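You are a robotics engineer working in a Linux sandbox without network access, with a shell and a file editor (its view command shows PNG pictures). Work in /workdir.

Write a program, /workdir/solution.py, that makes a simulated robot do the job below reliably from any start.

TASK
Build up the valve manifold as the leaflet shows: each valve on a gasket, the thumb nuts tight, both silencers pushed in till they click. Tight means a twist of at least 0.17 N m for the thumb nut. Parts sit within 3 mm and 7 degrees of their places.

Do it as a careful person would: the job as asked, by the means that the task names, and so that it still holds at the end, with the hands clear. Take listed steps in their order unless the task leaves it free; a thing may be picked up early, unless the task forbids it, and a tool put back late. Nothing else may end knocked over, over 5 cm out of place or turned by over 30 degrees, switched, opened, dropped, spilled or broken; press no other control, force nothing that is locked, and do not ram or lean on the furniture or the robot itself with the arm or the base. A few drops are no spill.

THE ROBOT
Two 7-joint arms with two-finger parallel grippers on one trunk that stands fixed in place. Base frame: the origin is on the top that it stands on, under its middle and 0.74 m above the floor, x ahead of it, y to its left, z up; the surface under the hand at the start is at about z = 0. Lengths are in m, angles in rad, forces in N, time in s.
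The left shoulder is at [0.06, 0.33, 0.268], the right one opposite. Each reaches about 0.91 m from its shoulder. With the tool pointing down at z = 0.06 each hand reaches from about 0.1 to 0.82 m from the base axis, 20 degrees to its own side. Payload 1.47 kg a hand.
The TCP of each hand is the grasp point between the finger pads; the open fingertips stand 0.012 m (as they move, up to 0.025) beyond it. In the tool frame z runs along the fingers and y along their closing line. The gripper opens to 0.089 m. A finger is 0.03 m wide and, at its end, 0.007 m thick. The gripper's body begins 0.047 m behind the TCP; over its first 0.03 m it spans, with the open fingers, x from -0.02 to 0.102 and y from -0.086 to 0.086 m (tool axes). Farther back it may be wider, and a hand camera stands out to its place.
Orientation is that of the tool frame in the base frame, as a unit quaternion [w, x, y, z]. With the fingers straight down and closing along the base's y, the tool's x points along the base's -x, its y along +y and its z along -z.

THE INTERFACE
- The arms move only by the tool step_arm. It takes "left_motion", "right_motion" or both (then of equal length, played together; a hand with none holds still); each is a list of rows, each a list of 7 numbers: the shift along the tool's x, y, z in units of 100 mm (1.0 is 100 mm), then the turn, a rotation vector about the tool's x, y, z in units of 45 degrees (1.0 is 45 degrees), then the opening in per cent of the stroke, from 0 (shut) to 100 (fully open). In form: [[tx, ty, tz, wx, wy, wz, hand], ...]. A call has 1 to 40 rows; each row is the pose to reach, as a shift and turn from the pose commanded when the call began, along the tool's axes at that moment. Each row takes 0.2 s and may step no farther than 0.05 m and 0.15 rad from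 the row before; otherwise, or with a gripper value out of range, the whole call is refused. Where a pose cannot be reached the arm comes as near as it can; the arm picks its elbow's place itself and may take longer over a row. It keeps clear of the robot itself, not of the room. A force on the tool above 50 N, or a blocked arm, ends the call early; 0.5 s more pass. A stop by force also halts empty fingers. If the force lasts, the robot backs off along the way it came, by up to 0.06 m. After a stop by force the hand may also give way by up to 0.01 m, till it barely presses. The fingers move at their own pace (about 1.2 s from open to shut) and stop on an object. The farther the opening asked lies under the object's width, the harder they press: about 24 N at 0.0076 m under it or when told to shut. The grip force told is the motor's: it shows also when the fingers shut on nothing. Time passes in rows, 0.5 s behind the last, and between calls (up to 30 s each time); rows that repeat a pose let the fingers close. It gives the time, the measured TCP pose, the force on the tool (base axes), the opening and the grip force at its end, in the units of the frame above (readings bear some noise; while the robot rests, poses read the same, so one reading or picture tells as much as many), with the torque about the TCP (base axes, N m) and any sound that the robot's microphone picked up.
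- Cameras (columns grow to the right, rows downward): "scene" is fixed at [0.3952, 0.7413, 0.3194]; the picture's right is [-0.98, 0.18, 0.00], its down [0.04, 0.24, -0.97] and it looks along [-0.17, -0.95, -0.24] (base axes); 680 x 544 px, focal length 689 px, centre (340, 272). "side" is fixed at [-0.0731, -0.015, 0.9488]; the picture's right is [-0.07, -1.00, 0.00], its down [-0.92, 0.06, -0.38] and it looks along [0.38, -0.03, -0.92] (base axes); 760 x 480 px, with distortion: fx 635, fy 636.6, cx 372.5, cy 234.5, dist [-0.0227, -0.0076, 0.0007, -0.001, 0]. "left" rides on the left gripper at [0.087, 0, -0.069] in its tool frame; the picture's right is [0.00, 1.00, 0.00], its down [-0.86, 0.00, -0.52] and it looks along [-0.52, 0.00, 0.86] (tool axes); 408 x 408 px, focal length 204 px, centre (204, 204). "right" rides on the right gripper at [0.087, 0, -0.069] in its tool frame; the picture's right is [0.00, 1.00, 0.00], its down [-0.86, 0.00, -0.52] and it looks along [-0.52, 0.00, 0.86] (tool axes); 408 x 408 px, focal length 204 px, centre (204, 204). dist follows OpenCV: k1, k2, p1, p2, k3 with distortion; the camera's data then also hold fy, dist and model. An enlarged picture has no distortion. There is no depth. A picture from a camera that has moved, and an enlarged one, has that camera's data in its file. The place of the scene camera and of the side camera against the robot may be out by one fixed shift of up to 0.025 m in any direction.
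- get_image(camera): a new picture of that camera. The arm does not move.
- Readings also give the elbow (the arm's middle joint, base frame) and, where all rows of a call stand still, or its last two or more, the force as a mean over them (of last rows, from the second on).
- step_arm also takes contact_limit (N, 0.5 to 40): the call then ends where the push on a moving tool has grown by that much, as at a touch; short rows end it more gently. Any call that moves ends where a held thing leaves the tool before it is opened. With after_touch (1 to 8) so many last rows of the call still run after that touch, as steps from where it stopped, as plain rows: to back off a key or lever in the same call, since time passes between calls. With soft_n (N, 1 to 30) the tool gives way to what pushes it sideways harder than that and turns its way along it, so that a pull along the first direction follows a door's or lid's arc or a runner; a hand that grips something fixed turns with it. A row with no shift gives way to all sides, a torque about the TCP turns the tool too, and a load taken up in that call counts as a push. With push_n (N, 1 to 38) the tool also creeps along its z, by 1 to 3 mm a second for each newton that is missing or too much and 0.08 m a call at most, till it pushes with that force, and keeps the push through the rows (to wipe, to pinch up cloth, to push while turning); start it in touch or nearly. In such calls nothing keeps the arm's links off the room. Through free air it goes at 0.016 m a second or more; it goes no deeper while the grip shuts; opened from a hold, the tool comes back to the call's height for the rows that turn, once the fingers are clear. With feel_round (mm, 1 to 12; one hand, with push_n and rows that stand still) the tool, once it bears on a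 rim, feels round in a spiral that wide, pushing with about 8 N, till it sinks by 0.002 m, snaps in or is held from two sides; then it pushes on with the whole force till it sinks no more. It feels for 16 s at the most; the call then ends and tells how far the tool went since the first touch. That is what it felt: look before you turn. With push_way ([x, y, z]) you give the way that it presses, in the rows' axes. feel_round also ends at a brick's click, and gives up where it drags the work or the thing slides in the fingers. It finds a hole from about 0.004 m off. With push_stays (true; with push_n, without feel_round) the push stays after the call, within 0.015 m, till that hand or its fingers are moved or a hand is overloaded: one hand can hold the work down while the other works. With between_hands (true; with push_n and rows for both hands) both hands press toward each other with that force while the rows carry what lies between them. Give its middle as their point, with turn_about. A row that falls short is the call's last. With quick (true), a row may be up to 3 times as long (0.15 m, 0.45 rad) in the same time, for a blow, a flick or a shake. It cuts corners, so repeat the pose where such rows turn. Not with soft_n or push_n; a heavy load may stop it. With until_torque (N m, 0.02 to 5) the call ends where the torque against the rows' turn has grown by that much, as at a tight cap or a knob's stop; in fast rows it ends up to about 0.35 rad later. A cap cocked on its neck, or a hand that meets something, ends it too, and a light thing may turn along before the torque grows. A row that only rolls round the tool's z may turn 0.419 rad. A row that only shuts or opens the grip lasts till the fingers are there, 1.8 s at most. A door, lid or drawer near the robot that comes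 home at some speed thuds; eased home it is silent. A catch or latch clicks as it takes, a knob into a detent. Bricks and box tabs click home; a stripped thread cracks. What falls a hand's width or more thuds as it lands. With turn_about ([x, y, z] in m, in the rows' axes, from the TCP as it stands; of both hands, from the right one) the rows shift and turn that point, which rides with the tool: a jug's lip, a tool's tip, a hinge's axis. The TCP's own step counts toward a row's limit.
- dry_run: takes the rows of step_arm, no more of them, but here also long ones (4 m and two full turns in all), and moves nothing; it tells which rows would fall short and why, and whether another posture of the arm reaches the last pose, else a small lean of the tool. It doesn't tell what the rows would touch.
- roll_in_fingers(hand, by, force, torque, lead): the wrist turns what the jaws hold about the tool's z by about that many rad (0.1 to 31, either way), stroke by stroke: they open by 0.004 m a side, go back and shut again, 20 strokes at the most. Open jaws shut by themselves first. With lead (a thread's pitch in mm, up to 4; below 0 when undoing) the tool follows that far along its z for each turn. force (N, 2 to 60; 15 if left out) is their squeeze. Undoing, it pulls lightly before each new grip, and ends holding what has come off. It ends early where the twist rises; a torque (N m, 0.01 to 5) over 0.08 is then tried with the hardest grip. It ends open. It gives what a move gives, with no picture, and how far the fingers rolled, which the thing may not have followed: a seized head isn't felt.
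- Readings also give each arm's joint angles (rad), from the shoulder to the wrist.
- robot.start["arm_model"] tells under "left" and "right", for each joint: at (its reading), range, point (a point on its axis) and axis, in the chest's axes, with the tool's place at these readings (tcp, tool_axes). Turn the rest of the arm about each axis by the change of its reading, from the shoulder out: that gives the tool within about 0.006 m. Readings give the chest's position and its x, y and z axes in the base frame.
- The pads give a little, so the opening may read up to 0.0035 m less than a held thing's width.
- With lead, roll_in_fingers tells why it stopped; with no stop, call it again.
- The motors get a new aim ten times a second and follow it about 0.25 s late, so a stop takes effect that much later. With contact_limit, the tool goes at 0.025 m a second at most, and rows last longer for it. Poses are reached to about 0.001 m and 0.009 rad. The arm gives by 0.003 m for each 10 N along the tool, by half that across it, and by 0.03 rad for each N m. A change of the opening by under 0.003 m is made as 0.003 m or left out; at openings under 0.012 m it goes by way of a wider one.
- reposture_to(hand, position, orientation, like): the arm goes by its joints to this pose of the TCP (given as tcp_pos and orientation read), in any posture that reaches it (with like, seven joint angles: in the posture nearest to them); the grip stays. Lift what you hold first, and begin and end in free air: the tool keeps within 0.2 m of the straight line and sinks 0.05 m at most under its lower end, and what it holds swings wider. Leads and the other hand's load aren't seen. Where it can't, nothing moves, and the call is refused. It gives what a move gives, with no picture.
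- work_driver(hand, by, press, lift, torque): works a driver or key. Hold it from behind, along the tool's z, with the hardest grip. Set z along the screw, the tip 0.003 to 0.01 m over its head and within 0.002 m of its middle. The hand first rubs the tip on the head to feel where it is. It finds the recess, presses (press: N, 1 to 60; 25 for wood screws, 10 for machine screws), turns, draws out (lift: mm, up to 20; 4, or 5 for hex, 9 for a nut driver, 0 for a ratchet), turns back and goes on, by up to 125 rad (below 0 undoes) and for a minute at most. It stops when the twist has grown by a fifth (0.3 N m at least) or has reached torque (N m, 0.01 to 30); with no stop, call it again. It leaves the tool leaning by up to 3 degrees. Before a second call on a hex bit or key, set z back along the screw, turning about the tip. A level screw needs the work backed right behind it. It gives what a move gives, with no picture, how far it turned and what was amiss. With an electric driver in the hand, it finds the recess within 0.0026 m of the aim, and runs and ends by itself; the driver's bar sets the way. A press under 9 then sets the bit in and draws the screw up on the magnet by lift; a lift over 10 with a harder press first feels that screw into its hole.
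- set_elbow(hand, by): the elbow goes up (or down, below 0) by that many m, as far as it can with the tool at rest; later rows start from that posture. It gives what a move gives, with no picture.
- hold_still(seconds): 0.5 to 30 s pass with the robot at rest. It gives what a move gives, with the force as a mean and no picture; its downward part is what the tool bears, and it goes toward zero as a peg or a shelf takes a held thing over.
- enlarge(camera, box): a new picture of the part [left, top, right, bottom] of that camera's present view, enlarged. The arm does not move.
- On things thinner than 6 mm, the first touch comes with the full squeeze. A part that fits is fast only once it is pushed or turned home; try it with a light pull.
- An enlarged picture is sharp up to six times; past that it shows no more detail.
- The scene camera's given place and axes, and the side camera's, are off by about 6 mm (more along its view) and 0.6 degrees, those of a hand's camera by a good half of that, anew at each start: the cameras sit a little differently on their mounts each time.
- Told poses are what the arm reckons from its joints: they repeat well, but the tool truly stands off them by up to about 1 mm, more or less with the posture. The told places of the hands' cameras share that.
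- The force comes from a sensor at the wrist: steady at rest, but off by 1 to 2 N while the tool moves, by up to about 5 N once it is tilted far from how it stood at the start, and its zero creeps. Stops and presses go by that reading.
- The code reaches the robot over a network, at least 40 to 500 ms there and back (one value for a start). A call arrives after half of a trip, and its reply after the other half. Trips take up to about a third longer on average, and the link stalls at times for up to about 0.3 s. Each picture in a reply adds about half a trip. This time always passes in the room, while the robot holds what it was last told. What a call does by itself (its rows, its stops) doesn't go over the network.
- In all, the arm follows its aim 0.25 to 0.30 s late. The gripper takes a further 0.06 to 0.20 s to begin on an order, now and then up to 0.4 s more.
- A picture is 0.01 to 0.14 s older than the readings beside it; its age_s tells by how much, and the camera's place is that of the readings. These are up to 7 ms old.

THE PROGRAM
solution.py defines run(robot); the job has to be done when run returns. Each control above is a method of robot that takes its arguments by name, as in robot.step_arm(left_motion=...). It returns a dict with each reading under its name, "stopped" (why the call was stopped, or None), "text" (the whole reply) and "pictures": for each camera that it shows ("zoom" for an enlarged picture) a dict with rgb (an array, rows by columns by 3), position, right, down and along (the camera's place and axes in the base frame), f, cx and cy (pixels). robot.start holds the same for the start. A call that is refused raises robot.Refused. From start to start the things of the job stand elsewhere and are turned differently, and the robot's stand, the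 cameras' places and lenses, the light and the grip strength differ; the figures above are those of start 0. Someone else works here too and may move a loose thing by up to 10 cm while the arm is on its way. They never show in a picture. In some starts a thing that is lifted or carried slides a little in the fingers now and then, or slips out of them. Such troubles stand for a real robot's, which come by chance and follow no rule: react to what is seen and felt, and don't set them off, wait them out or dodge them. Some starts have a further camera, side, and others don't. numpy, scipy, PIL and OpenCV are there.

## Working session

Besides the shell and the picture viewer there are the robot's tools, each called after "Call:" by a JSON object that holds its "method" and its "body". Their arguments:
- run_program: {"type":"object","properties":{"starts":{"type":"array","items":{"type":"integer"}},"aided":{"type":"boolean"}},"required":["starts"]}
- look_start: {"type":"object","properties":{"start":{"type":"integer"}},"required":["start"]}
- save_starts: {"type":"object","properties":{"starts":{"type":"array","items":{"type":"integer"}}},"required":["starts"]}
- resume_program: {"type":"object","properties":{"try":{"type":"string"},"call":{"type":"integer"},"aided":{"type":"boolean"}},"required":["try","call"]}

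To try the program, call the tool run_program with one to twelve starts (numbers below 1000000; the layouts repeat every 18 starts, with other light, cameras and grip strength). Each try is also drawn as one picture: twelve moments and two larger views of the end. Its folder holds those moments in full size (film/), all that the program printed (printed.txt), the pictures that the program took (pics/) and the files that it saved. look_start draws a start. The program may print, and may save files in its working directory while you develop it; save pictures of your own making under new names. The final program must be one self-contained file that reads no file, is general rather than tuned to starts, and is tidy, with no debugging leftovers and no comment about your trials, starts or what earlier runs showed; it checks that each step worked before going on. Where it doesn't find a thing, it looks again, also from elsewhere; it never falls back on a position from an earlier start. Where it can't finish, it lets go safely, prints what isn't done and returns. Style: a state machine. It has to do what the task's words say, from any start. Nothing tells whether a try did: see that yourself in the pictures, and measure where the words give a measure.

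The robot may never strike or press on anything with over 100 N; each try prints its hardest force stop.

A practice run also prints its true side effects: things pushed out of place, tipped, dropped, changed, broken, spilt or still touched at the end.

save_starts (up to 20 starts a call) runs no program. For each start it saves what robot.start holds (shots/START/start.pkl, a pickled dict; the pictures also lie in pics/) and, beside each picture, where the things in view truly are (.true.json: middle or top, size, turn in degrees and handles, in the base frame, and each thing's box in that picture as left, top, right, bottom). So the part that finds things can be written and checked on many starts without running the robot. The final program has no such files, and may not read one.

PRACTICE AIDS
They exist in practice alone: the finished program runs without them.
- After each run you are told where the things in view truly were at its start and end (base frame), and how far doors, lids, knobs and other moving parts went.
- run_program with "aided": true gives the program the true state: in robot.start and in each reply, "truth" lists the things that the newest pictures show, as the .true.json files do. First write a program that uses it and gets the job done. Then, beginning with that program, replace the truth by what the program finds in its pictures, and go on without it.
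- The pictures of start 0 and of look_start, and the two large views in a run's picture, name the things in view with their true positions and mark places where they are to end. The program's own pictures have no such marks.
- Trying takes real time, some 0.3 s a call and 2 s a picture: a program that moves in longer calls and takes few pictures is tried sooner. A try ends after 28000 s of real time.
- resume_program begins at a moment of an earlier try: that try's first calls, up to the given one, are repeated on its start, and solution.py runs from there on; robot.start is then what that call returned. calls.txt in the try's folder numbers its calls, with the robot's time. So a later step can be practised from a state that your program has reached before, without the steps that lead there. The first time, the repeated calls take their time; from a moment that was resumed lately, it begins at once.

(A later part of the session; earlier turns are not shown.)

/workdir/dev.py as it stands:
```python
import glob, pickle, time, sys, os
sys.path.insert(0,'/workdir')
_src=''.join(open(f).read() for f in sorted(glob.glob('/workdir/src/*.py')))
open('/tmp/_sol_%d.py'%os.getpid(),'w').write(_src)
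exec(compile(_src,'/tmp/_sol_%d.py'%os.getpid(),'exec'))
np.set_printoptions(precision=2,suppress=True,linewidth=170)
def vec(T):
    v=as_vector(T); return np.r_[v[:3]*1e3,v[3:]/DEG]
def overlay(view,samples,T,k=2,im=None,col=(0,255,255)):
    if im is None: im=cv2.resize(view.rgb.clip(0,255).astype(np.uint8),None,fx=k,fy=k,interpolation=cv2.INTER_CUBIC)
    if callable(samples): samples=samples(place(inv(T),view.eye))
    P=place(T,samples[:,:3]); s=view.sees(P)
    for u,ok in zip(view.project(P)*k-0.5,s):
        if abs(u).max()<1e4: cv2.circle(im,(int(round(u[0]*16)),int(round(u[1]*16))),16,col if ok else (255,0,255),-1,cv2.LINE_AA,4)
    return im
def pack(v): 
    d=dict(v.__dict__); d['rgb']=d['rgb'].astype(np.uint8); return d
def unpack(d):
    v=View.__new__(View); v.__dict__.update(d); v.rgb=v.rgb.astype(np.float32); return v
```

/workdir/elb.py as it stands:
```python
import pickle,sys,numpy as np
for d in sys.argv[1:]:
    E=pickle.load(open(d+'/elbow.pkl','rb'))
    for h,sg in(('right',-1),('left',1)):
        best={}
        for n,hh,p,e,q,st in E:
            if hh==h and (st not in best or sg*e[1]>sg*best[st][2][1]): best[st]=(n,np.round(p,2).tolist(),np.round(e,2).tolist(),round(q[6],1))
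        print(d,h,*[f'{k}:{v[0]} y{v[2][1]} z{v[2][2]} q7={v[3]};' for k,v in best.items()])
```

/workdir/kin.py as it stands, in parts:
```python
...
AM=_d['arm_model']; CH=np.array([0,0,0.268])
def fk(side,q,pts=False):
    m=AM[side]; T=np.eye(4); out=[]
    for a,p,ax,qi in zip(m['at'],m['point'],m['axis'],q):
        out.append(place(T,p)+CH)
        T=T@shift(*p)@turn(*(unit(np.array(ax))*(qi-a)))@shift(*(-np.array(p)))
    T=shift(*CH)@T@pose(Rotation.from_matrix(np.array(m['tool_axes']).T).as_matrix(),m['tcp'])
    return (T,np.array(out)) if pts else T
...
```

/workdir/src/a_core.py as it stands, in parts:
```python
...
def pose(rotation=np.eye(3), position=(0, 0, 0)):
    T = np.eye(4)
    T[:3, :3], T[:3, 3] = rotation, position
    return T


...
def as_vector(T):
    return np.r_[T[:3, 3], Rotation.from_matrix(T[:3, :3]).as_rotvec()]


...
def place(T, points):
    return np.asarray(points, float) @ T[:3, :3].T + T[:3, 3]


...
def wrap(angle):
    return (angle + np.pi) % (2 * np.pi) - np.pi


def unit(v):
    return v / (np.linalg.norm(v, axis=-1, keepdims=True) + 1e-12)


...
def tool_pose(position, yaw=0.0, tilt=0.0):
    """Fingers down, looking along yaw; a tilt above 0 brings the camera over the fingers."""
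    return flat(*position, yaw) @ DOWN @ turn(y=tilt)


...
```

```bash
cd /workdir; python3 elb.py runs/021_start20; grep -n "silencer in the left" runs/021_start20/o.txt | head -3; awk '/NEXT_STEP.*silencer in the left/{f=1} f' runs/021_start20/o.txt | cut -c1-330 | head -120
```

```text
runs/021_start20 right GET_READY:3 y-0.3 z0.56 q7=-2.6; CALIBRATE:6 y-0.31 z0.56 q7=-1.9; FIND:306 y-0.55 z0.47 q7=-1.5; PICK:582 y-0.55 z0.43 q7=0.9; CARRY:408 y-0.29 z0.56 q7=0.2; LOWER:415 y-0.32 z0.56 q7=0.3; CHECK:469 y-0.33 z0.56 q7=-1.6; SCREW_DOWN:419 y-0.29 z0.56 q7=-2.2; TIGHTEN:468 y-0.31 z0.56 q7=-1.5; SET_ASIDE:495 y-0.43 z0.55 q7=1.8; RECOVER:501 y-0.55 z0.44 q7=-0.6; FINISH:641 y-0.31 z0.55 q7=-1.4;
runs/021_start20 left GET_READY:1 y0.53 z0.49 q7=-2.3; CALIBRATE:59 y0.35 z0.56 q7=-2.5; READ_LEAFLET:65 y0.26 z0.55 q7=-1.1; FIND:68 y0.37 z0.55 q7=-2.3; PICK:136 y0.34 z0.51 q7=0.1; CARRY:87 y0.3 z0.56 q7=0.5; LOWER:94 y0.3 z0.56 q7=0.5; CHECK:96 y0.34 z0.56 q7=-2.0; NEXT_STEP:228 y0.28 z0.55 q7=-2.0;
271:NEXT_STEP #470 882s silencer in the left exhaust
272:FIND #470 882s silencer in the left exhaust
276:PICK #482 900s silencer in the left exhaust
NEXT_STEP #470 882s silencer in the left exhaust
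FIND #470 882s silencer in the left exhaust
   truth ('silencer', [0.327, -0.209, 0.013], -76.0, 90)
   fit ['confirm'] v67 share 0.93 moved [-3.33 -2.47 -0.89 -4.21  0.08 -0.  ] at [ 351.23 -202.33   13.27]
   loose [('sil', [360.0, -182.0, 13.0]), ('sil', [351.0, -202.0, 13.0])]
PICK #482 900s silencer in the left exhaust
   #488 911s {'contact_limit': 5} 18 | None | [ 303.2 -214.3   32.1] F [0.3, 0.3, -0.2] T [-0.03, 0.05, -0.02] w 0.0236 0.1 q7 0.41
   grasp [ 302.76 -214.6    13.2 ] depth 0.006 yaw -166 tilt 0 gap 0.004 width 0.0156 27.7 held [ 49.43   0.16  18.92   0.12 -89.91   0.12]
SET_ASIDE #490 914s silencer in the left exhaust
   #493 923s {'contact_limit': 5} 10 | row 10: TOUCH | [ 295.6 -212.8   32.1] F [0.0, -0.1, 0.9] T [-0.04, -0.01, -0.02] w 0.0156 27.7 q7 1.794
FIND #495 926s silencer in the left exhaust
   #499 935s {} 17 | row 11: the arm was blocked (forearm on something outside) | [ 317.8 -220.8  148.6] F [0.0, 0.2, -0.2] T [-0.01, -0.01, -0.06] w 0.0888 0.1 q7 -0.592 the right forearm leant on something, up to 141 N= hardest press of base, trunk or arm so far=137 N stops so far=1
PRINT FIND: the right hand was stopped: stopped in row 11 (right hand): the arm was blocked (forearm on something outside); the commanded pose is now the measured one
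RECOVER #499 935s silencer in the left exhaust
   #500 936s {} 1 | None | [ 317.8 -220.6  148.7] F [0.0, 0.3, -0.2] T [-0.02, 0.0, -0.05] w 0.0888 0.0 q7 -0.592 hardest press of base, trunk or arm so far=137 N stops so far=1
   #501 937s {} 2 | None | [ 317.6 -223.1  188.1] F [0.3, 0.4, -0.6] T [-0.03, 0.03, -0.03] w 0.0888 0.1 q7 -0.564 the right forearm leant on something, up to 41 N= hardest press of base, trunk or arm so far=137 N stops so far=1
CHECK #501 937s silencer in the left exhaust
   #502 942s {} 12 | None | [318.2 161.9 117.6] F [0.1, 0.2, -0.3] T [-0.03, 0.02, -0.02] w 0.0888 0.0 q7 -1.836 the right forearm leant on something, up to 55 N= hardest press of base, trunk or arm so far=137 N stops so far=1
PRINT CHECK: the right hand fell short of its pose
RECOVER #502 942s silencer in the left exhaust
   #503 943s {} 1 | None | [318.3 161.6 117.7] F [0.0, 0.1, -0.3] T [-0.01, 0.0, -0.02] w 0.0888 0.2 q7 -1.834 hardest press of base, trunk or arm so far=137 N stops so far=1
   #504 944s {} 2 | None | [318.2 161.4 158.3] F [-0.5, 0.7, 0.1] T [-0.07, -0.05, -0.01] w 0.0888 0.0 q7 -1.803 hardest press of base, trunk or arm so far=137 N stops so far=1
   #505 946s {} 4 | None | [318.1 162.  280.2] F [0.1, 0.0, -0.2] T [0.01, 0.02, -0.02] w 0.0888 0.0 q7 -1.73 hardest press of base, trunk or arm so far=137 N stops so far=1
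CHECK #506 949s silencer in the left exhaust
   #507 954s {} 18 | None | [311.  164.1 118.3] F [0.2, 0.0, -0.3] T [-0.01, 0.03, -0.02] w 0.0888 0.1 q7 -1.168 hardest press of base, trunk or arm so far=137 N stops so far=1
   #509 957s {} 3 | None | [313.1 164.7 119.6] F [0.1, 0.2, -0.2] T [-0.03, 0.02, -0.02] w 0.0888 0.1 q7 -1.312 hardest press of base, trunk or arm so far=137 N stops so far=1
   fit ['check'] v68 share 0.00 moved [-0.03  0.01 -0.83 -0.03 -0.08  0.  ] at [302.89 164.94  18.95]
   fit ['check'] v68 share 0.00 moved [-0.04 -0.02 -0.57  0.02 -0.09  0.  ] at [302.89 164.91  23.21]
   fit ['check'] v68 share 0.00 moved [-0.   -0.04  0.12  0.08 -0.06 -0.  ] at [302.92 164.89  27.9 ]
   fit ['check'] v68 share 0.07 moved [-0.06 -0.09 -0.13 -0.01 -0.02  0.  ] at [302.86 164.84  31.65]
FIND #510 957s silencer in the left exhaust
   #512 961s {} 12 | None | [ 322.  -217.5  178.1] F [0.1, 0.2, -0.3] T [-0.02, 0.05, -0.01] w 0.0888 0.1 q7 -2.229 hardest press of base, trunk or arm so far=137 N stops so far=1
     dry: l short: row 4, 5, 6 (row 4: joint 2, 4 at its end (1 is at the shoulder); short by 0.017 m and 0.663 rad; another posture of the 
     dry: l short: row 3, 4, 5, 6 (row 3: the arm would meet the robot's body; short by 0.006 m and 0.244 rad; another posture of the arm re
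     dry: l short: row 3, 4, 5, 6 (row 3: the arm would meet the robot's body; short by 0.003 m and 0.122 rad; another posture of the arm re
     dry: l short: row 3, 4, 5, 6 (row 3: the arm would meet the robot's body; short by 0.003 m and 0.122 rad; another posture of the arm re
     dry: l short: row 6, 7, 8 (row 6: joint 2, 7 at its end (1 is at the shoulder); short by 0.002 m and 0.646 rad; another posture of the 
   #520 967s {} 7 | None | [ 299.3 -219.4  101.5] F [0.0, 0.2, -0.2] T [-0.03, 0.01, -0.01] w 0.0888 0.1 q7 -1.901 hardest press of base, trunk or arm so far=137 N stops so far=1
   truth ('silencer', [0.308, -0.234, 0.013], -150.0, 90)
   fit ['confirm'] v70 share 0.92 moved [ 1.15 -0.2   1.53  0.   -0.63  0.  ] at [ 320.73 -255.26   14.56]
   loose [('sil', [360.0, -182.0, 14.0]), ('sil', [321.0, -255.0, 15.0])]
PICK #521 967s silencer in the left exhaust
     dry: l short: row 4, 5, 6 (row 4: the arm would meet the robot's body; short by 0.002 m and 0.576 rad; another posture of the arm reach
     dry: l short: row 4, 5, 6 (row 4: the arm would meet the robot's body; short by 0.002 m and 0.593 rad; another posture of the arm reach
     dry: l short: row 4, 5, 6 (row 4: the arm would meet the robot's body; short by 0.001 m and 0.576 rad; another posture of the arm reach
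     dry: l short: row 4, 5, 6 (row 4: joint 4 at its end (1 is at the shoulder); short by 0.002 m and 0.401 rad; another posture of the arm
   #527 972s {} 11 | None | [ 299.7 -219.   125. ] F [0.1, 0.0, -0.1] T [0.0, 0.03, -0.03] w 0.0232 0.1 q7 -0.81 hardest press of base, trunk or arm so far=137 N stops so far=1
   #528 976s {} 16 | None | [ 299.5 -218.8   94.1] F [-0.1, 0.2, -0.1] T [-0.03, -0.01, -0.02] w 0.0232 0.0 q7 0.805 hardest press of base, trunk or arm so far=137 N stops so far=1
   #530 979s {} 1 | None | [ 299.5 -219.    94.1] F [0.1, 0.1, -0.2] T [-0.02, 0.01, -0.02] w 0.0232 0.1 q7 1.222 hardest press of base, trunk or arm so far=137 N stops so far=1
   #531 981s {} 3 | None | [ 299.2 -218.4   68.6] F [0.0, 0.3, 0.2] T [-0.04, 0.0, -0.02] w 0.0232 0.1 q7 1.227 hardest press of base, trunk or arm so far=137 N stops so far=1
   #532 985s {'contact_limit': 5} 18 | None | [ 300.4 -219.3   34.3] F [0.2, 0.3, -0.1] T [-0.05, 0.03, -0.02] w 0.0232 0.1 q7 1.248 hardest press of base, trunk or arm so far=137 N stops so far=1
   #533 987s {} 1 | None | [ 300.4 -219.2   34.3] F [0.3, 0.3, 0.1] T [-0.05, 0.04, -0.01] w 0.0156 28.1 q7 1.248 hardest press of base, trunk or arm so far=137 N stops so far=1
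   #534 988s {} 4 | None | [ 300.1 -218.7   63.7] F [0.1, 0.1, -0.3] T [0.0, 0.01, -0.01] w 0.0156 27.1 q7 1.227 hardest press of base, trunk or arm so far=137 N stops so far=1
   grasp [ 299.73 -218.89   15.02] depth 0.006 yaw 120 tilt 0 gap 0.004 width 0.0156 27.1 held [ 41.41   0.48  19.71   0.12 -90.59   0.12]
SET_ASIDE #534 988s silencer in the left exhaust
   #536 992s {} 7 | None | [ 300.1 -210.7   47.3] F [0.0, 0.1, 0.0] T [-0.01, 0.0, -0.02] w 0.0156 28.1 q7 1.271 hardest press of base, trunk or arm so far=137 N stops so far=1
   #537 995s {'contact_limit': 5} 10 | row 9: TOUCH | [ 300.3 -210.6   34.4] F [-0.1, 0.2, 0.9] T [0.0, 0.01, -0.01] w 0.0156 27.7 q7 1.286 hardest press of base, trunk or arm so far=137 N stops so far=1
   #538 996s {} 1 | None | [ 300.3 -210.6   34.3] F [0.2, 0.1, 0.2] T [0.0, 0.03, -0.02] w 0.0244 0.0 q7 1.286 hardest press of base, trunk or arm so far=137 N stops so far=1
   #539 998s {} 2 | None | [ 299.6 -210.8   74.1] F [0.0, 0.3, -0.3] T [-0.03, 0.0, -0.03] w 0.0244 0.1 q7 1.251 hardest press of base, trunk or arm so far=137 N stops so far=1
FIND #539 998s silencer in the left exhaust
   #541 1001s {} 11 | None | [ 308.9 -213.2  115.7] F [0.1, 0.2, -0.2] T [-0.01, 0.0, -0.05] w 0.0888 0.0 q7 0.173 hardest press of base, trunk or arm so far=137 N stops so far=1
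   #542 1005s {} 17 | None | [ 322.7 -217.2  178. ] F [0.1, 0.2, -0.3] T [-0.02, 0.04, -0.01] w 0.0888 0.0 q7 -1.813 hardest press of base, trunk or arm so far=137 N stops so far=1
   #544 1008s {} 3 | None | [ 322.7 -217.1  178. ] F [0.1, 0.2, -0.1] T [-0.03, 0.03, -0.01] w 0.0888 0.2 q7 -2.096 hardest press of base, trunk or arm so far=137 N stops so far=1
     dry: l short: row 4, 5, 6 (row 4: joint 2, 4 at its end (1 is at the shoulder); short by 0.017 m and 0.628 rad; another posture of the 
     dry: l short: row 4, 5, 6 (row 4: joint 2, 4 at its end (1 is at the shoulder); short by 0.017 m and 0.663 rad; another posture of the 
     dry: l short: row 4, 5, 6 (row 4: joint 2, 4 at its end (1 is at the shoulder); short by 0.017 m and 0.628 rad; another posture of the 
     dry: l short: row 4, 5, 6 (row 4: joint 2, 4 at its end (1 is at the shoulder); short by 0.018 m and 0.663 rad; another posture of the 
   #551 1014s {} 7 | None | [ 303.5 -218.2  101.4] F [0.2, 0.1, 0.3] T [-0.01, 0.03, -0.02] w 0.0888 0.2 q7 -1.724 hardest press of base, trunk or arm so far=137 N stops so far=1
   truth ('silencer', [0.308, -0.226, 0.013], -150.0, 90)
   fit ['confirm'] v72 share 0.92 moved [ 0.57 -0.37  1.72 -0.13 -0.62  0.  ] at [ 321.08 -246.1    14.61]
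   loose [('sil', [361.0, -182.0, 13.0]), ('sil', [321.0, -246.0, 15.0])]
PICK #552 1014s silencer in the left exhaust
     dry: l short: row 4, 5, 6 (row 4: the arm would meet the robot's body; short by 0.002 m and 0.506 rad; another posture of the arm reach
     dry: l short: row 4, 5, 6 (row 4: the arm would meet the robot's body; short by 0.002 m and 0.489 rad; another posture of the arm reach
     dry: l short: row 4, 5, 6 (row 4: the arm would meet the robot's body; short by 0.003 m and 0.506 rad; another posture of the arm reach
     dry: l short: row 4, 5, 6 (row 4: the arm would meet the robot's body; short by 0.002 m and 0.524 rad; another posture of the arm reach
   #558 1018s {} 3 | None | [ 303.7 -217.    94.5] F [0.1, 0.2, 0.2] T [-0.02, 0.0, -0.01] w 0.0228 0.0 q7 -1.716 hardest press of base, trunk or arm so far=137 N stops so far=1
   #559 1019s {} 3 | None | [ 303.6 -216.4   69.5] F [0.1, 0.1, 0.1] T [-0.01, 0.01, -0.02] w 0.0228 0.0 q7 -1.71 hardest press of base, trunk or arm so far=137 N stops so far=1
   #560 1024s {'contact_limit': 5} 18 | None | [ 304.3 -217.5   34.2] F [0.1, 0.2, 0.0] T [-0.03, 0.03, -0.02] w 0.0228 0.0 q7 -1.703 hardest press of base, trunk or arm so far=137 N stops so far=1
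   #561 1025s {} 1 | None | [ 304.6 -217.4   34.3] F [0.2, 0.4, -0.1] T [-0.05, 0.02, -0.02] w 0.0156 28.1 q7 -1.714 hardest press of base, trunk or arm so far=137 N stops so far=1
   #562 1027s {} 4 | None | [ 303.8 -217.3   64.3] F [0.2, 0.1, -0.2] T [-0.01, 0.03, -0.02] w 0.0156 28.3 q7 -1.717 hardest press of base, trunk or arm so far=137 N stops so far=1
   grasp [ 304.01 -216.7    14.97] depth 0.006 yaw 300 tilt 0 gap 0.004 width 0.0156 28.3 held [-33.09  -0.23  19.69  -0.1   90.62   0.1 ]
SET_ASIDE #562 1027s silencer in the left exhaust
     dry: l short: row 7, 8 (row 7: joint 2, 4 at its end (1 is at the shoulder); short by 0.002 m and 0.279 rad; another posture of the arm
   #565 1032s {} 11 | None | [ 299.2 -226.3   47.2] F [-0.1, 0.2, 0.0] T [-0.03, 0.0, -0.01] w 0.0156 28.0 q7 -1.26 hardest press of base, trunk or arm so far=137 N stops so far=1
   #566 1034s {'contact_limit': 5} 10 | row 9: TOUCH | [ 299.5 -225.6   34.3] F [0.0, 0.3, 0.9] T [-0.03, 0.01, -0.01] w 0.0156 28.3 q7 -1.251 hardest press of base, trunk or arm so far=137 N stops so far=1
   #567 1036s {} 1 | None | [ 299.4 -225.7   34.3] F [0.0, 0.2, 0.2] T [-0.03, 0.01, -0.02] w 0.0244 0.0 q7 -1.251 hardest press of base, trunk or arm so far=137 N stops so far=1
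   #568 1037s {} 2 | None | [ 299.2 -225.4   74.4] F [0.0, 0.2, 0.3] T [-0.03, 0.0, -0.02] w 0.0244 0.1 q7 -1.265 hardest press of base, trunk or arm so far=137 N stops so far=1
FIND #568 1037s silencer in the left exhaust
   #570 1040s {} 8 | None | [ 323.3 -217.2  178.7] F [0.0, 0.2, -0.2] T [-0.02, 0.04, -0.01] w 0.0883 0.0 q7 -2.094 hardest press of base, trunk or arm so far=137 N stops so far=1
     dry: l short: row 4, 5, 6, 7 (row 4: joint 2, 4 at its end (1 is at the shoulder); short by 0.013 m and 0.524 rad; another posture of t
     dry: l short: row 4, 5, 6, 7 (row 4: joint 2, 4 at its end (1 is at the shoulder); short by 0.013 m and 0.524 rad; another posture of t
     dry: l short: row 4, 5, 6, 7 (row 4: joint 2, 4 at its end (1 is at the shoulder); short by 0.012 m and 0.524 rad; another posture of t
     dry: l short: row 4, 5, 6, 7 (row 4: joint 2, 4 at its end (1 is at the shoulder); short by 0.013 m and 0.524 rad; another posture of t
   #577 1046s {} 8 | None | [ 298.7 -225.8  100.7] F [0.0, 0.0, 0.0] T [0.0, -0.01, -0.02] w 0.0883 0.0 q7 -1.276 hardest press of base, trunk or arm so far=137 N stops so far=1
   truth ('silencer', [0.299, -0.235, 0.013], -180.0, 90)
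   fit ['confirm'] v74 share 0.92 moved [ 2.79 -0.55  0.77 -0.53 -0.39  0.  ] at [ 299.6  -259.96   13.34]
   loose [('sil', [300.0, -260.0, 13.0]), ('sil', [361.0, -182.0, 13.0])]
PICK #578 1046s silencer in the left exhaust
   #580 1051s {} 11 | None | [ 299.1 -220.6  128.3] F [0.0, 0.5, -0.2] T [-0.05, -0.04, -0.08] w 0.0228 0.0 q7 0.668 hardest press of base, trunk or arm so far=137 N stops so far=1
   #582 1054s {} 16 | row 3: the arm was blocked (forearm on something outside) | [ 299.7 -221.5  129.2] F [0.2, 0.7, 0.1] T [-0.09, 0.02, -0.09] w 0.0228 0.1 q7 0.911 the right forearm leant on something, up to 165 N= hardest press of base, trunk or arm so far=165 N stops so far=2
PRINT PICK: the right hand was stopped: stopped in row 3 (right hand): the arm was blocked (forearm on something outside); the commanded pose is now the measured one
RECOVER #582 1054s silencer in the left exhaust
   #583 1055s {} 1 | None | [ 299.9 -221.1  129.3] F [0.1, 0.4, -0.1] T [-0.04, -0.02, -0.08] w 0.0316 0.1 q7 0.911 the right forearm leant on something, up to 8 N= hardest press of base, trunk or arm so far=165 N stops so far=2
   #584 1058s {} 2 | row 2: the arm was blocked (forearm on something outside) | [ 301.6 -224.4  136.2] F [-0.2, 0.4, 0.0] T [-0.04, -0.06, -0.08] w 0.0316 0.1 q7 0.864 the right forearm leant on something, up to 129 N= hardest press of base, trunk or arm so far=165 N stops so far=3
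PRINT RECOVER: the right hand was stopped: stopped in row 2 (right hand): the arm was blocked (forearm on something outside); the commanded pose is now the measured one
RECOVER #584 1058s silencer in the left exhaust
   #585 1059s {} 1 | None | [ 301.5 -224.3  136.1] F [0.0, 0.4, 0.0] T [-0.03, -0.04, -0.08] w 0.0408 0.0 q7 0.864 hardest press of base, trunk or arm so far=165 N stops so far=3
   #586 1062s {} 2 | row 2: the arm was blocked (forearm on something outside) | [ 302.9 -228.1  162.2] F [0.0, 0.3, -0.1] T [-0.03, -0.03, -0.08] w 0.0408 0.1 q7 0.798 the right forearm leant on something, up to 102 N= hardest press of base, trunk or arm so far=165 N stops so far=4
PRINT RECOVER: the right hand was stopped: stopped in row 2 (right hand): the arm was blocked (forearm on something outside); the commanded pose is now the measured one
RECOVER #586 1062s silencer in the left exhaust
   #587 1063s {} 1 | None | [ 302.9 -228.1  162.1] F [0.0, 0.4, -0.1] T [-0.04, -0.04, -0.07] w 0.0496 0.1 q7 0.798 hardest press of base, trunk or arm so far=165 N stops so far=4
   #588 1064s {} 2 | None | [ 303.6 -230.4  203.8] F [0.0, 0.2, -0.1] T [-0.01, -0.05, -0.07] w 0.0496 0.1 q7 0.764 the right forearm leant on something, up to 45 N= hardest press of base, trunk or arm so far=165 N stops so far=4
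   #589 1066s {} 2 | row 1: the arm was blocked (forearm on something outside) | [ 304.1 -230.5  206. ] F [0.0, 0.4, 0.0] T [-0.03, -0.04, -0.08] w 0.0496 0.0 q7 0.728 the right forearm leant on something, up to 58 N= hardest press of base, trunk or arm so far=165 N stops so far=5
PRINT RECOVER: the right hand was stopped: stopped in row 1 (right hand): the arm was blocked (forearm on something outside); the commanded pose is now the measured one
RECOVER #589 1066s silencer in the left exhaust
   #590 1068s {} 1 | None | [ 304.1 -230.5  205.9] F [-0.1, 0.3, -0.2] T [-0.01, -0.06, -0.07] w 0.0588 0.1 q7 0.728 hardest press of base, trunk or arm so far=165 N stops so far=5
   #591 1069s {} 2 | None | [ 303.7 -230.4  246.2] F [0.2, 0.3, 0.1] T [-0.03, -0.02, -0.07] w 0.0588 0.1 q7 0.702 hardest press of base, trunk or arm so far=165 N stops so far=5
   #592 1070s {} 1 | None | [ 303.9 -229.9  280.4] F [0.1, 0.3, -0.1] T [-0.03, -0.03, -0.08] w 0.0588 0.0 q7 0.695 hardest press of base, trunk or arm so far=165 N stops so far=5
CHECK #593 1074s silencer in the left exhaust
```

```bash
cd /workdir; cat kin.py; python3 - <<'E'
import pickle,numpy as np
E=pickle.load(open('runs/021_start20/elbow.pkl','rb'))
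for n,h,p,e,q,st in E:
    if 300<=n<=310 or 470<=n<=503 or 522<=n<=535 or 576<=n<=584: print(n,h[0],np.round(p,2),np.round(e,2),np.round(q,2),st)
E
sed -n 1,400p runs/021_start20/calls.txt | sed -n '484,500p' | cut -c1-200
```

```text
from dev import *
_d=pickle.load(open('/workdir/shots/0/start.pkl','rb'))
AM=_d['arm_model']; CH=np.array([0,0,0.268])
def fk(side,q,pts=False):
    m=AM[side]; T=np.eye(4); out=[]
    for a,p,ax,qi in zip(m['at'],m['point'],m['axis'],q):
        out.append(place(T,p)+CH)
        T=T@shift(*p)@turn(*(unit(np.array(ax))*(qi-a)))@shift(*(-np.array(p)))
    T=shift(*CH)@T@pose(Rotation.from_matrix(np.array(m['tool_axes']).T).as_matrix(),m['tcp'])
    return (T,np.array(out)) if pts else T
def ik(side,T,q0,w=1e-4):
    lo,hi=np.array(AM[side]['range']).T
    f=lambda q: np.r_[as_vector(inv(T)@fk(side,q))*[1,1,1,.2,.2,.2],w*(q-q0)]
    r=least_squares(f,np.clip(q0,lo+1e-3,hi-1e-3),bounds=(lo,hi)); return r.x,np.linalg.norm(r.fun[:6])
300 r [0.3  0.11 0.1 ] [ 0.04 -0.17  0.52] [-1.18 -0.48  2.18  2.06  0.52  0.87 -1.58] TIGHTEN
301 r [0.3  0.11 0.1 ] [ 0.04 -0.16  0.51] [-1.18 -0.47  2.18  2.06  0.51  0.87 -1.59] TIGHTEN
302 r [0.3  0.11 0.14] [ 0.04 -0.19  0.53] [-1.12 -0.4   2.1   2.03  0.43  0.95 -1.53] TIGHTEN
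303 r [0.31 0.11 0.17] [ 0.05 -0.2   0.53] [-1.16 -0.35  2.12  1.98  0.35  1.01 -1.82] CHECK
306 r [ 0.32 -0.22  0.18] [ 0.03 -0.55  0.47] [-1.91  0.91  2.1   2.64 -0.34  1.14 -1.51] FIND
308 r [ 0.32 -0.22  0.18] [-0.02 -0.36  0.55] [-2.9   0.46  3.01  2.65  0.38  1.16 -2.15] FIND
472 r [ 0.32 -0.22  0.18] [ 0.03 -0.55  0.47] [-1.91  0.91  2.1   2.64 -0.35  1.14 -1.5 ] FIND
474 r [ 0.32 -0.22  0.18] [-0.01 -0.42  0.54] [-2.48  0.52  2.62  2.65  0.18  1.1  -1.97] FIND
477 r [ 0.31 -0.22  0.13] [-0.04 -0.46  0.52] [-2.38  0.72  2.7   2.96 -0.33  0.75 -0.24] FIND
479 r [ 0.3  -0.22  0.1 ] [ 0.   -0.43  0.54] [-2.31  0.54  2.7   2.9  -0.33  0.77  0.45] FIND
481 r [ 0.3  -0.21  0.1 ] [-0.01 -0.4   0.55] [-2.48  0.52  2.9   2.91 -0.18  0.74  0.33] FIND
484 r [ 0.3  -0.21  0.09] [ 0.01 -0.42  0.55] [-2.3   0.51  2.68  2.91 -0.32  0.72  0.42] PICK
486 r [ 0.3  -0.21  0.09] [-0.   -0.4   0.55] [-2.49  0.48  2.89  2.92 -0.17  0.7   0.31] PICK
487 r [ 0.3  -0.21  0.07] [ 0.02 -0.39  0.56] [-2.38  0.4   2.76  2.94 -0.26  0.59  0.38] PICK
488 r [ 0.3  -0.21  0.03] [ 0.07 -0.37  0.56] [-2.23  0.24  2.58  2.95 -0.32  0.41  0.41] PICK
489 r [ 0.3  -0.21  0.03] [ 0.07 -0.37  0.56] [-2.23  0.24  2.58  2.95 -0.32  0.41  0.41] PICK
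490 r [ 0.3  -0.21  0.06] [ 0.04 -0.4   0.56] [-2.25  0.39  2.61  2.93 -0.36  0.58  0.44] PICK
492 r [ 0.3  -0.21  0.05] [ 0.05 -0.4   0.56] [-2.17  0.36  2.52  2.96 -0.44  0.51  1.8 ] SET_ASIDE
493 r [ 0.3  -0.21  0.03] [ 0.07 -0.38  0.56] [-2.14  0.28  2.48  2.97 -0.42  0.42  1.79] SET_ASIDE
494 r [ 0.3  -0.21  0.03] [ 0.07 -0.38  0.56] [-2.14  0.28  2.48  2.97 -0.42  0.42  1.79] SET_ASIDE
495 r [ 0.3  -0.21  0.07] [ 0.03 -0.43  0.55] [-2.18  0.48  2.53  2.94 -0.46  0.65  1.83] SET_ASIDE
497 r [ 0.31 -0.22  0.11] [-0.   -0.51  0.5 ] [-2.08  0.83  2.4   2.97 -0.8   0.83  0.8 ] FIND
499 r [ 0.32 -0.22  0.15] [-0.03 -0.54  0.46] [-2.17  0.99  2.28  2.92 -0.57  0.87 -0.59] FIND
500 r [ 0.32 -0.22  0.15] [-0.03 -0.54  0.46] [-2.17  0.99  2.28  2.92 -0.58  0.87 -0.59] RECOVER
501 r [ 0.32 -0.22  0.19] [-0.04 -0.55  0.44] [-2.15  1.07  2.38  2.85 -0.51  1.02 -0.56] RECOVER
502 r [0.32 0.16 0.12] [ 0.06 -0.14  0.5 ] [-1.36 -0.55  2.33  1.82  0.48  0.98 -1.84] CHECK
503 r [0.32 0.16 0.12] [ 0.06 -0.14  0.5 ] [-1.36 -0.55  2.33  1.82  0.48  0.98 -1.83] RECOVER
527 r [ 0.3  -0.22  0.12] [-0.09 -0.27  0.52] [-0.18 -0.72  0.67  2.86  0.53  0.95 -0.81] PICK
528 r [ 0.3  -0.22  0.09] [-0.1  -0.18  0.47] [-0.54 -0.9   1.09  2.86  0.92  1.06  0.8 ] PICK
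530 r [ 0.3  -0.22  0.09] [-0.05 -0.31  0.54] [ 0.03 -0.54  0.47  2.92  0.35  0.75  1.22] PICK
531 r [ 0.3  -0.22  0.07] [-0.02 -0.31  0.55] [ 0.02 -0.44  0.5   2.94  0.36  0.62  1.23] PICK
532 r [ 0.3  -0.22  0.03] [ 0.03 -0.3   0.56] [-0.02 -0.26  0.54  2.96  0.33  0.43  1.25] PICK
533 r [ 0.3  -0.22  0.03] [ 0.03 -0.3   0.56] [-0.02 -0.26  0.54  2.96  0.33  0.43  1.25] PICK
534 r [ 0.3  -0.22  0.06] [-0.02 -0.31  0.56] [ 0.02 -0.41  0.5   2.95  0.36  0.59  1.23] PICK
577 r [ 0.3  -0.23  0.1 ] [-0.05 -0.35  0.55] [ 0.25 -0.55  0.19  2.93  0.14  0.75 -1.28] FIND
580 r [ 0.3  -0.22  0.13] [-0.09 -0.53  0.44] [ 0.81 -1.1  -0.61  3.16 -0.88  0.76  0.67] PICK
582 r [ 0.3  -0.22  0.13] [-0.07 -0.55  0.43] [ 0.9  -1.14 -0.65  3.16 -1.02  0.84  0.91] PICK
583 r [ 0.3  -0.22  0.13] [-0.07 -0.55  0.43] [ 0.9  -1.14 -0.65  3.16 -1.02  0.84  0.91] RECOVER
584 r [ 0.3  -0.22  0.14] [-0.08 -0.54  0.43] [ 0.86 -1.14 -0.58  3.15 -0.94  0.84  0.86] RECOVER
```

```bash
cd /workdir; python3 - <<'E'
from kin import *
np.set_printoptions(precision=4,suppress=True,linewidth=150)
for s in AM:
    print(s,{k:(np.array(v) if k!='x' else v) for k,v in AM[s].items()} if isinstance(AM[s],dict) else AM[s])
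T,p=fk('right',np.zeros(7),True); print(T,p)
E
grep -h "dry:" runs/021_start21/o.txt | cut -c1-150 | sed 's/[0-9.]\+ m and [0-9.]\+ rad//; s/row [0-9, ]*//g' | sort | uniq -c | sort -rn | head -20
```

```text
left {'at': array([ 0.855 , -0.2885, -0.195 ,  2.1108, -0.0578,  1.3149, -2.4593]), 'range': array([[-3.0543,  3.0543],
       [-2.0246,  2.0595],
       [-3.0543,  3.0543],
       [-0.0524,  3.1591],
       [-3.0543,  3.0543],
       [-1.6581,  3.1067],
       [-3.0543,  3.0543]]), 'point': array([[0.06  , 0.33  , 0.    ],
       [0.06  , 0.33  , 0.    ],
       [0.0053, 0.3929, 0.2809],
       [0.0454, 0.3623, 0.2956],
       [0.3205, 0.1444, 0.2836],
       [0.3205, 0.1444, 0.2836],
       [0.3795, 0.0966, 0.1865]]), 'axis': array([[ 0.    ,  0.    , -1.    ],
       [ 0.7545,  0.6563,  0.    ],
       [ 0.1867, -0.2146, -0.9587],
       [ 0.6184,  0.7839, -0.0551],
       [-0.7507,  0.61  ,  0.2536],
       [ 0.6308,  0.776 ,  0.0007],
       [ 0.    , -0.0009,  1.    ]]), 'slides': array([False, False, False, False, False, False, False]), 'tcp': array([0.3795, 0.0967, 0.0367]), 'tool_axes': array([[-1.    ,  0.0002,  0.    ],
       [ 0.0002,  1.    ,  0.0009],
       [ 0.    ,  0.0009, -1.    ]])}
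right {'at': array([ 1.2877, -0.7714, -0.6838,  2.0942, -0.4606,  1.6795, -2.4356]), 'range': array([[-3.0543,  3.0543],
       [-2.0246,  2.0595],
       [-3.0543,  3.0543],
       [-0.0524,  3.1591],
       [-3.0543,  3.0543],
       [-1.6581,  3.1067],
       [-3.0543,  3.0543]]), 'point': array([[ 0.06  , -0.33  ,  0.    ],
       [ 0.06  , -0.33  ,  0.    ],
       [ 0.003 , -0.5261,  0.2101],
       [ 0.043 , -0.5074,  0.2385],
       [ 0.3187, -0.3179,  0.3451],
       [ 0.3187, -0.3179,  0.3451],
       [ 0.3768, -0.2687,  0.2482]]), 'axis': array([[ 0.    ,  0.    ,  1.    ],
       [-0.9602,  0.2793,  0.    ],
       [-0.1947, -0.6694,  0.7169],
       [-0.6178,  0.6514,  0.4404],
       [ 0.7571,  0.644 ,  0.1097],
       [-0.6477,  0.7619, -0.0016],
       [ 0.002 , -0.0004, -1.    ]]), 'slides': array([False, False, False, False, False, False, False]), 'tcp': array([ 0.3771, -0.2688,  0.0984]), 'tool_axes': array([[-1.    ,  0.0014, -0.002 ],
       [ 0.0014,  1.    , -0.0004],
       [ 0.002 , -0.0004, -1.    ]])}
[[-1.     -0.     -0.     -0.0409]
 [ 0.     -1.     -0.     -0.3299]
 [-0.     -0.      1.      1.1503]
 [ 0.      0.      0.      1.    ]] [[ 0.06   -0.33    0.268 ]
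 [ 0.06   -0.33    0.268 ]
 [ 0.0601 -0.33    0.561 ]
 [ 0.1126 -0.3301  0.561 ]
 [ 0.0351 -0.33    0.9035]
 [ 0.0351 -0.33    0.9035]
 [-0.0409 -0.33    1.0005]]
     22      dry: l short: (: the arm would meet the robot's body; short by ; another posture of the arm re
     18      dry: l short: (: the arm would meet the robot's body; short by ; another posture of
     17      dry: l short: (: the arm would meet the robot's body; short by ; another posture of 
     16      dry: l short: (: the arm would meet the robot's body; short by ; another posture of th
     12      dry: l short: (: the arm would meet the robot's body; short by ; another posture
     10      dry: l short: (: joint 2, 7 at its end (1 is at the shoulder); short by ; another posture of t
      8      dry: l short: (: the arm would meet the robot's body; short by ; another posture of the arm reac
      8      dry: l short: (: the arm would meet the robot's body; short by ; another posture of the ar
      7      dry: l short: (: the arm would meet the robot's body; short by ; another posture of the arm reaches the l
      6      dry: l short: (: the arm would meet the robot's body; short by ; another posture of the arm
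      6      dry: l short: (: joint 2, 7 at its end (1 is at the shoulder); short by ; another posture 
      5      dry: l short: (: the arm would meet the robot's body; short by ; another posture of the arm r
      5      dry: l short: (: the arm would meet the robot's body; short by ; another posture of the
      5      dry: l short: (: the arm would meet the robot's body; short by ; another posture 
      5      dry: l short: (: joint 2, 7 at its end (1 is at the shoulder); short by ; another posture of 
      5      dry: l short: (: joint 2, 7 at its end (1 is at the shoulder); short by ; another posture o
      5      dry:  short: (: the arm would meet the robot's body; short by ; another posture of the arm reaches the la
      4      dry: l short: (: the arm would meet the robot's body; short by ; another posture of t
      4      dry: l short: (: joint 2, 7 at its end (1 is at the shoulder); short by ; another post
      3      dry: l short: (: the arm would meet the robot's body; short by ; another posture of the arm rea
```

```bash
cd /workdir; cat runs/021_start21/printed.txt; grep -v "dry:" runs/021_start21/o.txt | grep -n -B14 -A6 "doesn't sit" | cut -c1-250; grep -v "dry:" runs/021_start21/o.txt | grep -B7 "met something" | cut -c1-250
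```

```text
LOWER: the thumb nut doesn't sit in the fingers as it should
PICK: the fingers met something on their way down to the silencer
PICK: the fingers met something on their way down to the silencer
SET_ASIDE: the right arm reaches none of the poses that would do
SET_ASIDE: the right arm reaches none of the poses that would do
The manifold is built.
187-FIND #352 508s thumb nut on station 2
188-   truth ('thumb nut', [0.219, -0.247, 0.013], 89.0, 0)
189-   fit ['confirm'] v55 share 0.84 moved [ 1.68  1.16  3.65 -0.07  0.27 -0.  ] at [ 218.64 -246.94    5.93]
190-   loose [('thu', [219.0, -247.0, 6.0]), ('thu', [231.0, -294.0, 5.0]), ('sil', [258.0, -217.0, 12.0]), ('sil', [291.0, -239.0, 12.0])]
191-PICK #360 518s thumb nut on station 2
192-   #364 526s {'contact_limit': 5} 18 | None | [ 222.2 -244.7   38. ] F [0.4, -0.2, 0.1] T [0.01, 0.08, -0.01] w 0.0323 0.1 q7 -0.318
193-   grasp [ 218.7  -246.93   17.43] depth 0.006500000000000001 yaw 210 tilt -12 gap 0.004 width 0.0239 28.3 held [   2.46    0.14   33.17   -0.01 -168.38   -0.14]
194-CARRY #366 528s thumb nut on station 2
195-   truth ('thumb nut', [0.219, -0.246, 0.042], 89.0, 0)
196-   fit ['follow_load'] v56 share 0.90 moved [ 0.1  -0.14  0.1  -0.02 -1.26 -0.  ] at [ 218.95 -246.65   35.33]
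197-   yaw -120 [-0.    0.1   1.07  2.3  -0.09  0.98  0.09]
198-LOWER #369 532s thumb nut on station 2
199-   truth ('thumb nut', [0.253, 0.011, 0.088], 118.0, 4)
200-   fit ['follow_load'] v57 share 0.23 moved [-0.85  0.15 -0.85 -0.05 -1.28 -0.  ] at [252.46  10.92  83.49]
201:PRINT LOWER: the thumb nut doesn't sit in the fingers as it should
202-RECOVER #370 532s thumb nut on station 2
203-   #372 536s {'contact_limit': 5} 10 | row 4: TOUCH | [ 223.4 -244.8   48.4] F [0.1, -0.4, 0.3] T [0.04, 0.05, -0.02] w 0.0239 28.0 q7 -0.351
204-CHECK #374 538s thumb nut on station 2
205-   fit ['check'] v58 share 0.14 moved [ 0.   -0.    0.02  0.02  0.02  0.  ] at [252.71   9.78  64.81]
206-   fit ['check'] v58 share 0.27 moved [0.05 0.   2.15 0.02 0.06 0.  ] at [252.75   9.79  70.94]
207-   fit ['check'] v58 share 0.30 moved [-0.    0.06 -0.78 -0.07 -0.01  0.  ] at [252.7    9.85  72.  ]
   #550 840s {'contact_limit': 5} 10 | row 10: TOUCH | [ 237.9 -228.1   35. ] F [0.7, 0.3, 0.3] T [-0.06, 0.08, -0.02] w 0.0156 27.5 q7 -2.32
FIND #552 842s silencer in the left exhaust
   truth ('silencer', [0.231, -0.224, 0.013], -121.0, 90)
   fit ['confirm'] v74 share 0.72 moved [-7.42  0.78  1.16  1.12 -0.53 -0.  ] at [ 208.87 -210.01    3.62]
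   loose [('sil', [291.0, -239.0, 12.0]), ('sil', [209.0, -210.0, 4.0])]
PICK #558 848s silencer in the left exhaust
   #563 856s {'contact_limit': 5} 18 | row 16: TOUCH | [ 251.9 -236.1   29.8] F [0.5, -0.1, 0.5] T [-0.06, 0.09, 0.0] w 0.0236 0.4 q7 -2.337
PRINT PICK: the fingers met something on their way down to the silencer
--
   fit ['check'] v75 share 0.12 moved [-0.04 -0.1   0.    0.2  -0.19 -0.  ] at [252.94 113.6   31.09]
FIND #567 862s silencer in the left exhaust
   truth ('silencer', [0.231, -0.224, 0.013], -121.0, 90)
   fit ['confirm'] v77 share 0.67 moved [-5.01  0.7   0.89  1.    0.28  0.  ] at [ 208.65 -210.19    1.69]
   loose [('sil', [291.0, -239.0, 12.0]), ('sil', [209.0, -210.0, 2.0])]
PICK #573 868s silencer in the left exhaust
   #586 877s {'contact_limit': 5} 18 | row 15: TOUCH | [ 238.1 -227.6   30.1] F [0.5, -0.2, 0.5] T [0.01, 0.11, 0.0] w 0.0198 0.1 q7 -2.332
PRINT PICK: the fingers met something on their way down to the silencer
```

```bash
cd /workdir; cat dev.py | head -40; cat > armk.py <<'E'
from dev import *
class Arm:
    def __init__(self, model, chest):
        self.chest, self.zero = chest, np.array(model["at"])
        self.points, self.axes = np.array(model["point"]), unit(np.array(model["axis"]))
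        self.low, self.high = np.array(model["range"]).T
        self.tool = pose(np.array(model["tool_axes"]).T, model["tcp"])

    def forward(self, joints):
        T, points, axes = self.chest, [], []
        for point, axis, R in zip(self.points, self.axes, Rotation.from_rotvec(self.axes * (joints - self.zero)[:, None]).as_matrix()):
            points.append(place(T, point))
            axes.append(T[:3, :3] @ axis)
            T = T @ pose(R, point - R @ point)
        return T @ self.tool, np.array(points), np.array(axes)

    def solve(self, target, joints):
        joints=np.array(joints,float)
        for i in range(40):
            T, points, axes = self.forward(joints)
            error = np.r_[target[:3, 3] - T[:3, 3], 0.25 * as_vector(target @ inv(T))[3:]]
            if np.linalg.norm(error) < 0.5 * MM:
                return np.r_[joints[:6], wrap(joints[6])]
            slopes = np.c_[np.cross(axes, T[:3, 3] - points), 0.25 * axes] * np.array([1, 1, 0, 1, 1, 1, 3])[:, None]
            joints += np.array([1, 1, 0, 1, 1, 1, 3]) * (slopes @ np.linalg.solve(slopes.T @ slopes + (1e-5 + 0.5 * error @ error) * np.eye(6), error))
        return None
E
python3 - <<'E'
from armk import *
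import time
np.set_printoptions(precision=2,suppress=True,linewidth=150)
d=pickle.load(open('/workdir/shots/0/start.pkl','rb'))
a=Arm(d['arm_model']['right'],pose(np.array(d['chest axes']).T,d['chest position']))
for pos in [(0.3,-0.22,0.03),(0.2,-0.22,0.03),(0.2,-0.22,0.15),(0.3,0.16,0.1)]:
  for yaw in range(0,360,45):
    T=tool_pose(pos,yaw*DEG,55*DEG); t=time.time(); out=[]
    for q5,q6 in((0,1.37),(0,-0.5)):
        q=a.solve(T,[0.3,-0.5,0,2.53,q5,q6,0]); out.append(q)
    print(pos,yaw,*out,round(time.time()-t,3))
E
```

```text
import glob, pickle, time, sys, os
sys.path.insert(0,'/workdir')
_src=''.join(open(f).read() for f in sorted(glob.glob('/workdir/src/*.py')))
open('/tmp/_sol_%d.py'%os.getpid(),'w').write(_src)
exec(compile(_src,'/tmp/_sol_%d.py'%os.getpid(),'exec'))
np.set_printoptions(precision=2,suppress=True,linewidth=170)
def vec(T):
    v=as_vector(T); return np.r_[v[:3]*1e3,v[3:]/DEG]
def overlay(view,samples,T,k=2,im=None,col=(0,255,255)):
    if im is None: im=cv2.resize(view.rgb.clip(0,255).astype(np.uint8),None,fx=k,fy=k,interpolation=cv2.INTER_CUBIC)
    if callable(samples): samples=samples(place(inv(T),view.eye))
    P=place(T,samples[:,:3]); s=view.sees(P)
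    for u,ok in zip(view.project(P)*k-0.5,s):
        if abs(u).max()<1e4: cv2.circle(im,(int(round(u[0]*16)),int(round(u[1]*16))),16,col if ok else (255,0,255),-1,cv2.LINE_AA,4)
    return im
def pack(v): 
    d=dict(v.__dict__); d['rgb']=d['rgb'].astype(np.uint8); return d
def unpack(d):
    v=View.__new__(View); v.__dict__.update(d); v.rgb=v.rgb.astype(np.float32); return v
(0.3, -0.22, 0.03) 0 [ 0.25  0.49  0.    2.17  0.21  1.43 -3.03] [ 0.25  0.49  0.    2.17  0.21  1.43 -3.03] 0.004
(0.3, -0.22, 0.03) 45 [ 0.58  0.5   0.    2.16 -0.17  1.44  3.05] [ 0.58  0.5   0.    2.16 -0.17  1.44  3.05] 0.003
(0.3, -0.22, 0.03) 90 [ 0.88  0.36  0.    2.41 -0.58  1.26  2.9 ] [ 0.95  0.88  0.    1.96  2.61 -1.22 -0.19] 0.003
(0.3, -0.22, 0.03) 135 [ 1.07  0.14  0.    2.79 -1.16  1.03  2.91] [ 1.35  0.71  0.    2.49  2.1  -0.93  0.07] 0.003
(0.3, -0.22, 0.03) 180 [ 0.78 -1.86  0.    3.85 -1.1   0.7   1.5 ] [ 1.39  0.87  0.    3.12  0.99 -1.3   0.87] 0.003
(0.3, -0.22, 0.03) 225 [ 0.35 -1.8   0.    3.86  1.15  0.39 -1.38] [-0.37  0.96  0.    3.13 -0.85 -1.5  -0.83] 0.003
(0.3, -0.22, 0.03) 270 [-0.22  0.12  0.    2.83  1.23  1.01 -2.92] [-0.53  0.7   0.    2.56 -2.03 -0.91 -0.12] 0.003
(0.3, -0.22, 0.03) 315 [-0.05  0.34  0.    2.44  0.62  1.24 -2.89] [-0.13  0.87  0.    2.   -2.57 -1.19  0.18] 0.003
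(0.2, -0.22, 0.03) 0 [ 0.33  0.29  0.    2.53  0.28  1.27 -3.03] [ 0.29  0.83  0.    2.09 -2.88 -1.17  0.07] 0.007
(0.2, -0.22, 0.03) 45 [ 0.73  0.33  0.    2.46 -0.05  1.31  3.12] [ 0.73  0.33  0.    2.46 -0.05  1.31  3.12] 0.003
(0.2, -0.22, 0.03) 90 [ 1.12  0.26  0.    2.59 -0.39  1.23  3.01] [ 1.18  0.81  0.    2.16  2.79 -1.12 -0.07] 0.005
(0.2, -0.22, 0.03) 135 [ 1.48  0.08  0.    2.88 -0.79  1.08  2.98] [-1.51 -1.06  0.    4.62 -0.6  -1.29 -0.28] 0.004
(0.2, -0.22, 0.03) 180 [ 1.76 -0.22  0.    3.25 -1.31  0.98  3.02] [-0.8  -1.09  0.    4.21 -0.81 -0.95  0.02] 0.004
(0.2, -0.22, 0.03) 225 [ 0.96 -1.29  0.    4.06  0.26 -0.6  -0.12] [ 0.96 -1.29  0.    4.06  0.26 -0.6  -0.12] 0.003
(0.2, -0.22, 0.03) 270 [-0.36 -0.1   0.    3.13  1.14  1.   -3.02] [ 2.41 -1.05  0.    4.34  0.77 -1.06  0.13] 0.004
(0.2, -0.22, 0.03) 315 [-0.05  0.14  0.    2.78  0.66  1.13 -2.98] [-0.2   0.74  0.    2.38 -2.56 -0.98  0.02] 0.004
(0.2, -0.22, 0.15) 0 [ 0.31 -0.06  0.    2.5   0.25  1.64 -2.94] [ 0.3   0.48  0.    2.2  -2.89 -1.4   0.13] 0.005
(0.2, -0.22, 0.15) 45 [ 0.73 -0.    0.    2.43 -0.04  1.68  3.11] [ 0.73 -0.    0.    2.43 -0.04  1.68  3.11] 0.003
(0.2, -0.22, 0.15) 90 [ 1.15 -0.12  0.    2.57 -0.34  1.61  2.88] [-2.01 -0.8   0.    4.83 -0.36 -1.78 -0.34] 0.005
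(0.2, -0.22, 0.15) 135 [ 1.57 -0.46  0.    2.88 -0.62  1.52  2.66] [-1.56 -0.61  0.    4.52 -0.61 -1.56 -0.5 ] 0.003
(0.2, -0.22, 0.15) 180 [ 2.23 -1.53  0.    3.34 -0.76  1.93  2.18] [-0.97 -0.33  0.    4.08 -0.76 -1.36 -0.5 ] 0.003
(0.2, -0.22, 0.15) 225 [-2.41 -2.52  0.    3.34  0.3   3.29 -2.87] [ 1.35 -0.06  0.    3.76  0.46 -1.45  0.29] 0.005
(0.2, -0.22, 0.15) 270 [-0.6  -1.    0.    3.18  0.75  1.62 -2.4 ] [ 2.51 -0.43  0.    4.22  0.73 -1.41  0.52] 0.003
(0.2, -0.22, 0.15) 315 [-0.11 -0.33  0.    2.77  0.54  1.54 -2.73] [ 0.09  2.41  0.    4.52 -1.46 -2.46  2.31] 0.005
(0.3, 0.16, 0.1) 0 [ 0.82  0.94  0.    1.17  0.66  1.76 -2.45] None 0.008
(0.3, 0.16, 0.1) 45 None None 0.014
(0.3, 0.16, 0.1) 90 None None 0.013
(0.3, 0.16, 0.1) 135 [ 1.42  0.85  0.    1.33 -0.72  1.64  2.42] [ 1.42  0.85  0.    1.33 -0.72  1.64  2.42] 0.004
(0.3, 0.16, 0.1) 180 [ 1.41  0.44  0.    2.05 -1.27  1.01  2.35] [ 1.56  0.91  0.    1.52  1.99 -1.11 -0.82] 0.003
(0.3, 0.16, 0.1) 225 [ 1.39  0.5   0.    2.44  0.71 -0.8  -0.16] [ 1.39  0.5   0.    2.44  0.71 -0.8  -0.16] 0.003
(0.3, 0.16, 0.1) 270 [ 1.02  0.26  0.    2.3   2.14  0.53 -2.54] [ 0.76  0.54  0.    2.35 -0.98 -0.8   0.26] 0.003
(0.3, 0.16, 0.1) 315 [ 0.8   0.49  0.    1.96  1.16  1.1  -2.35] [ 0.69  1.    0.    1.33 -2.09 -1.22  0.88] 0.003
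```

```bash
cd /workdir; cp solution.py stub.py; cat > solution.py <<'E'
import sys; sys.path.insert(0,'/workdir')
from armk import *
def run(robot):
    d=robot.start
    a=Arm(d['arm_model']['right'],pose(np.array(d['chest axes']).T,d['chest position']))
    q0=np.array(d['right_joint angles']); t0=d['time_s']
    for pos,yaw,tilt in [((0.3,-0.44,0.2),-90,0),((0.3,-0.1,0.2),100,0)]:
        T=tool_pose(pos,yaw*DEG,tilt*DEG)
        q=a.solve(T,[0.3,-0.5,0,2.53,0,1.37,0])
        x,y,z,w=Rotation.from_matrix(T[:3,:3]).as_quat()
        r=robot.reposture_to(hand='right',position=list(pos),orientation=[w,x,y,z],like=list(q))
        print(q0,q,r['right_joint angles'],r['time_s']-t0,r['text'][:300])
        print([ (a.forward(q0+s*(q-q0))[0][:3,3]).round(2).tolist() for s in np.linspace(0,1,7)])
        q0=np.array(r['right_joint angles']); t0=r['time_s']
E
```

```text
(no output)
```

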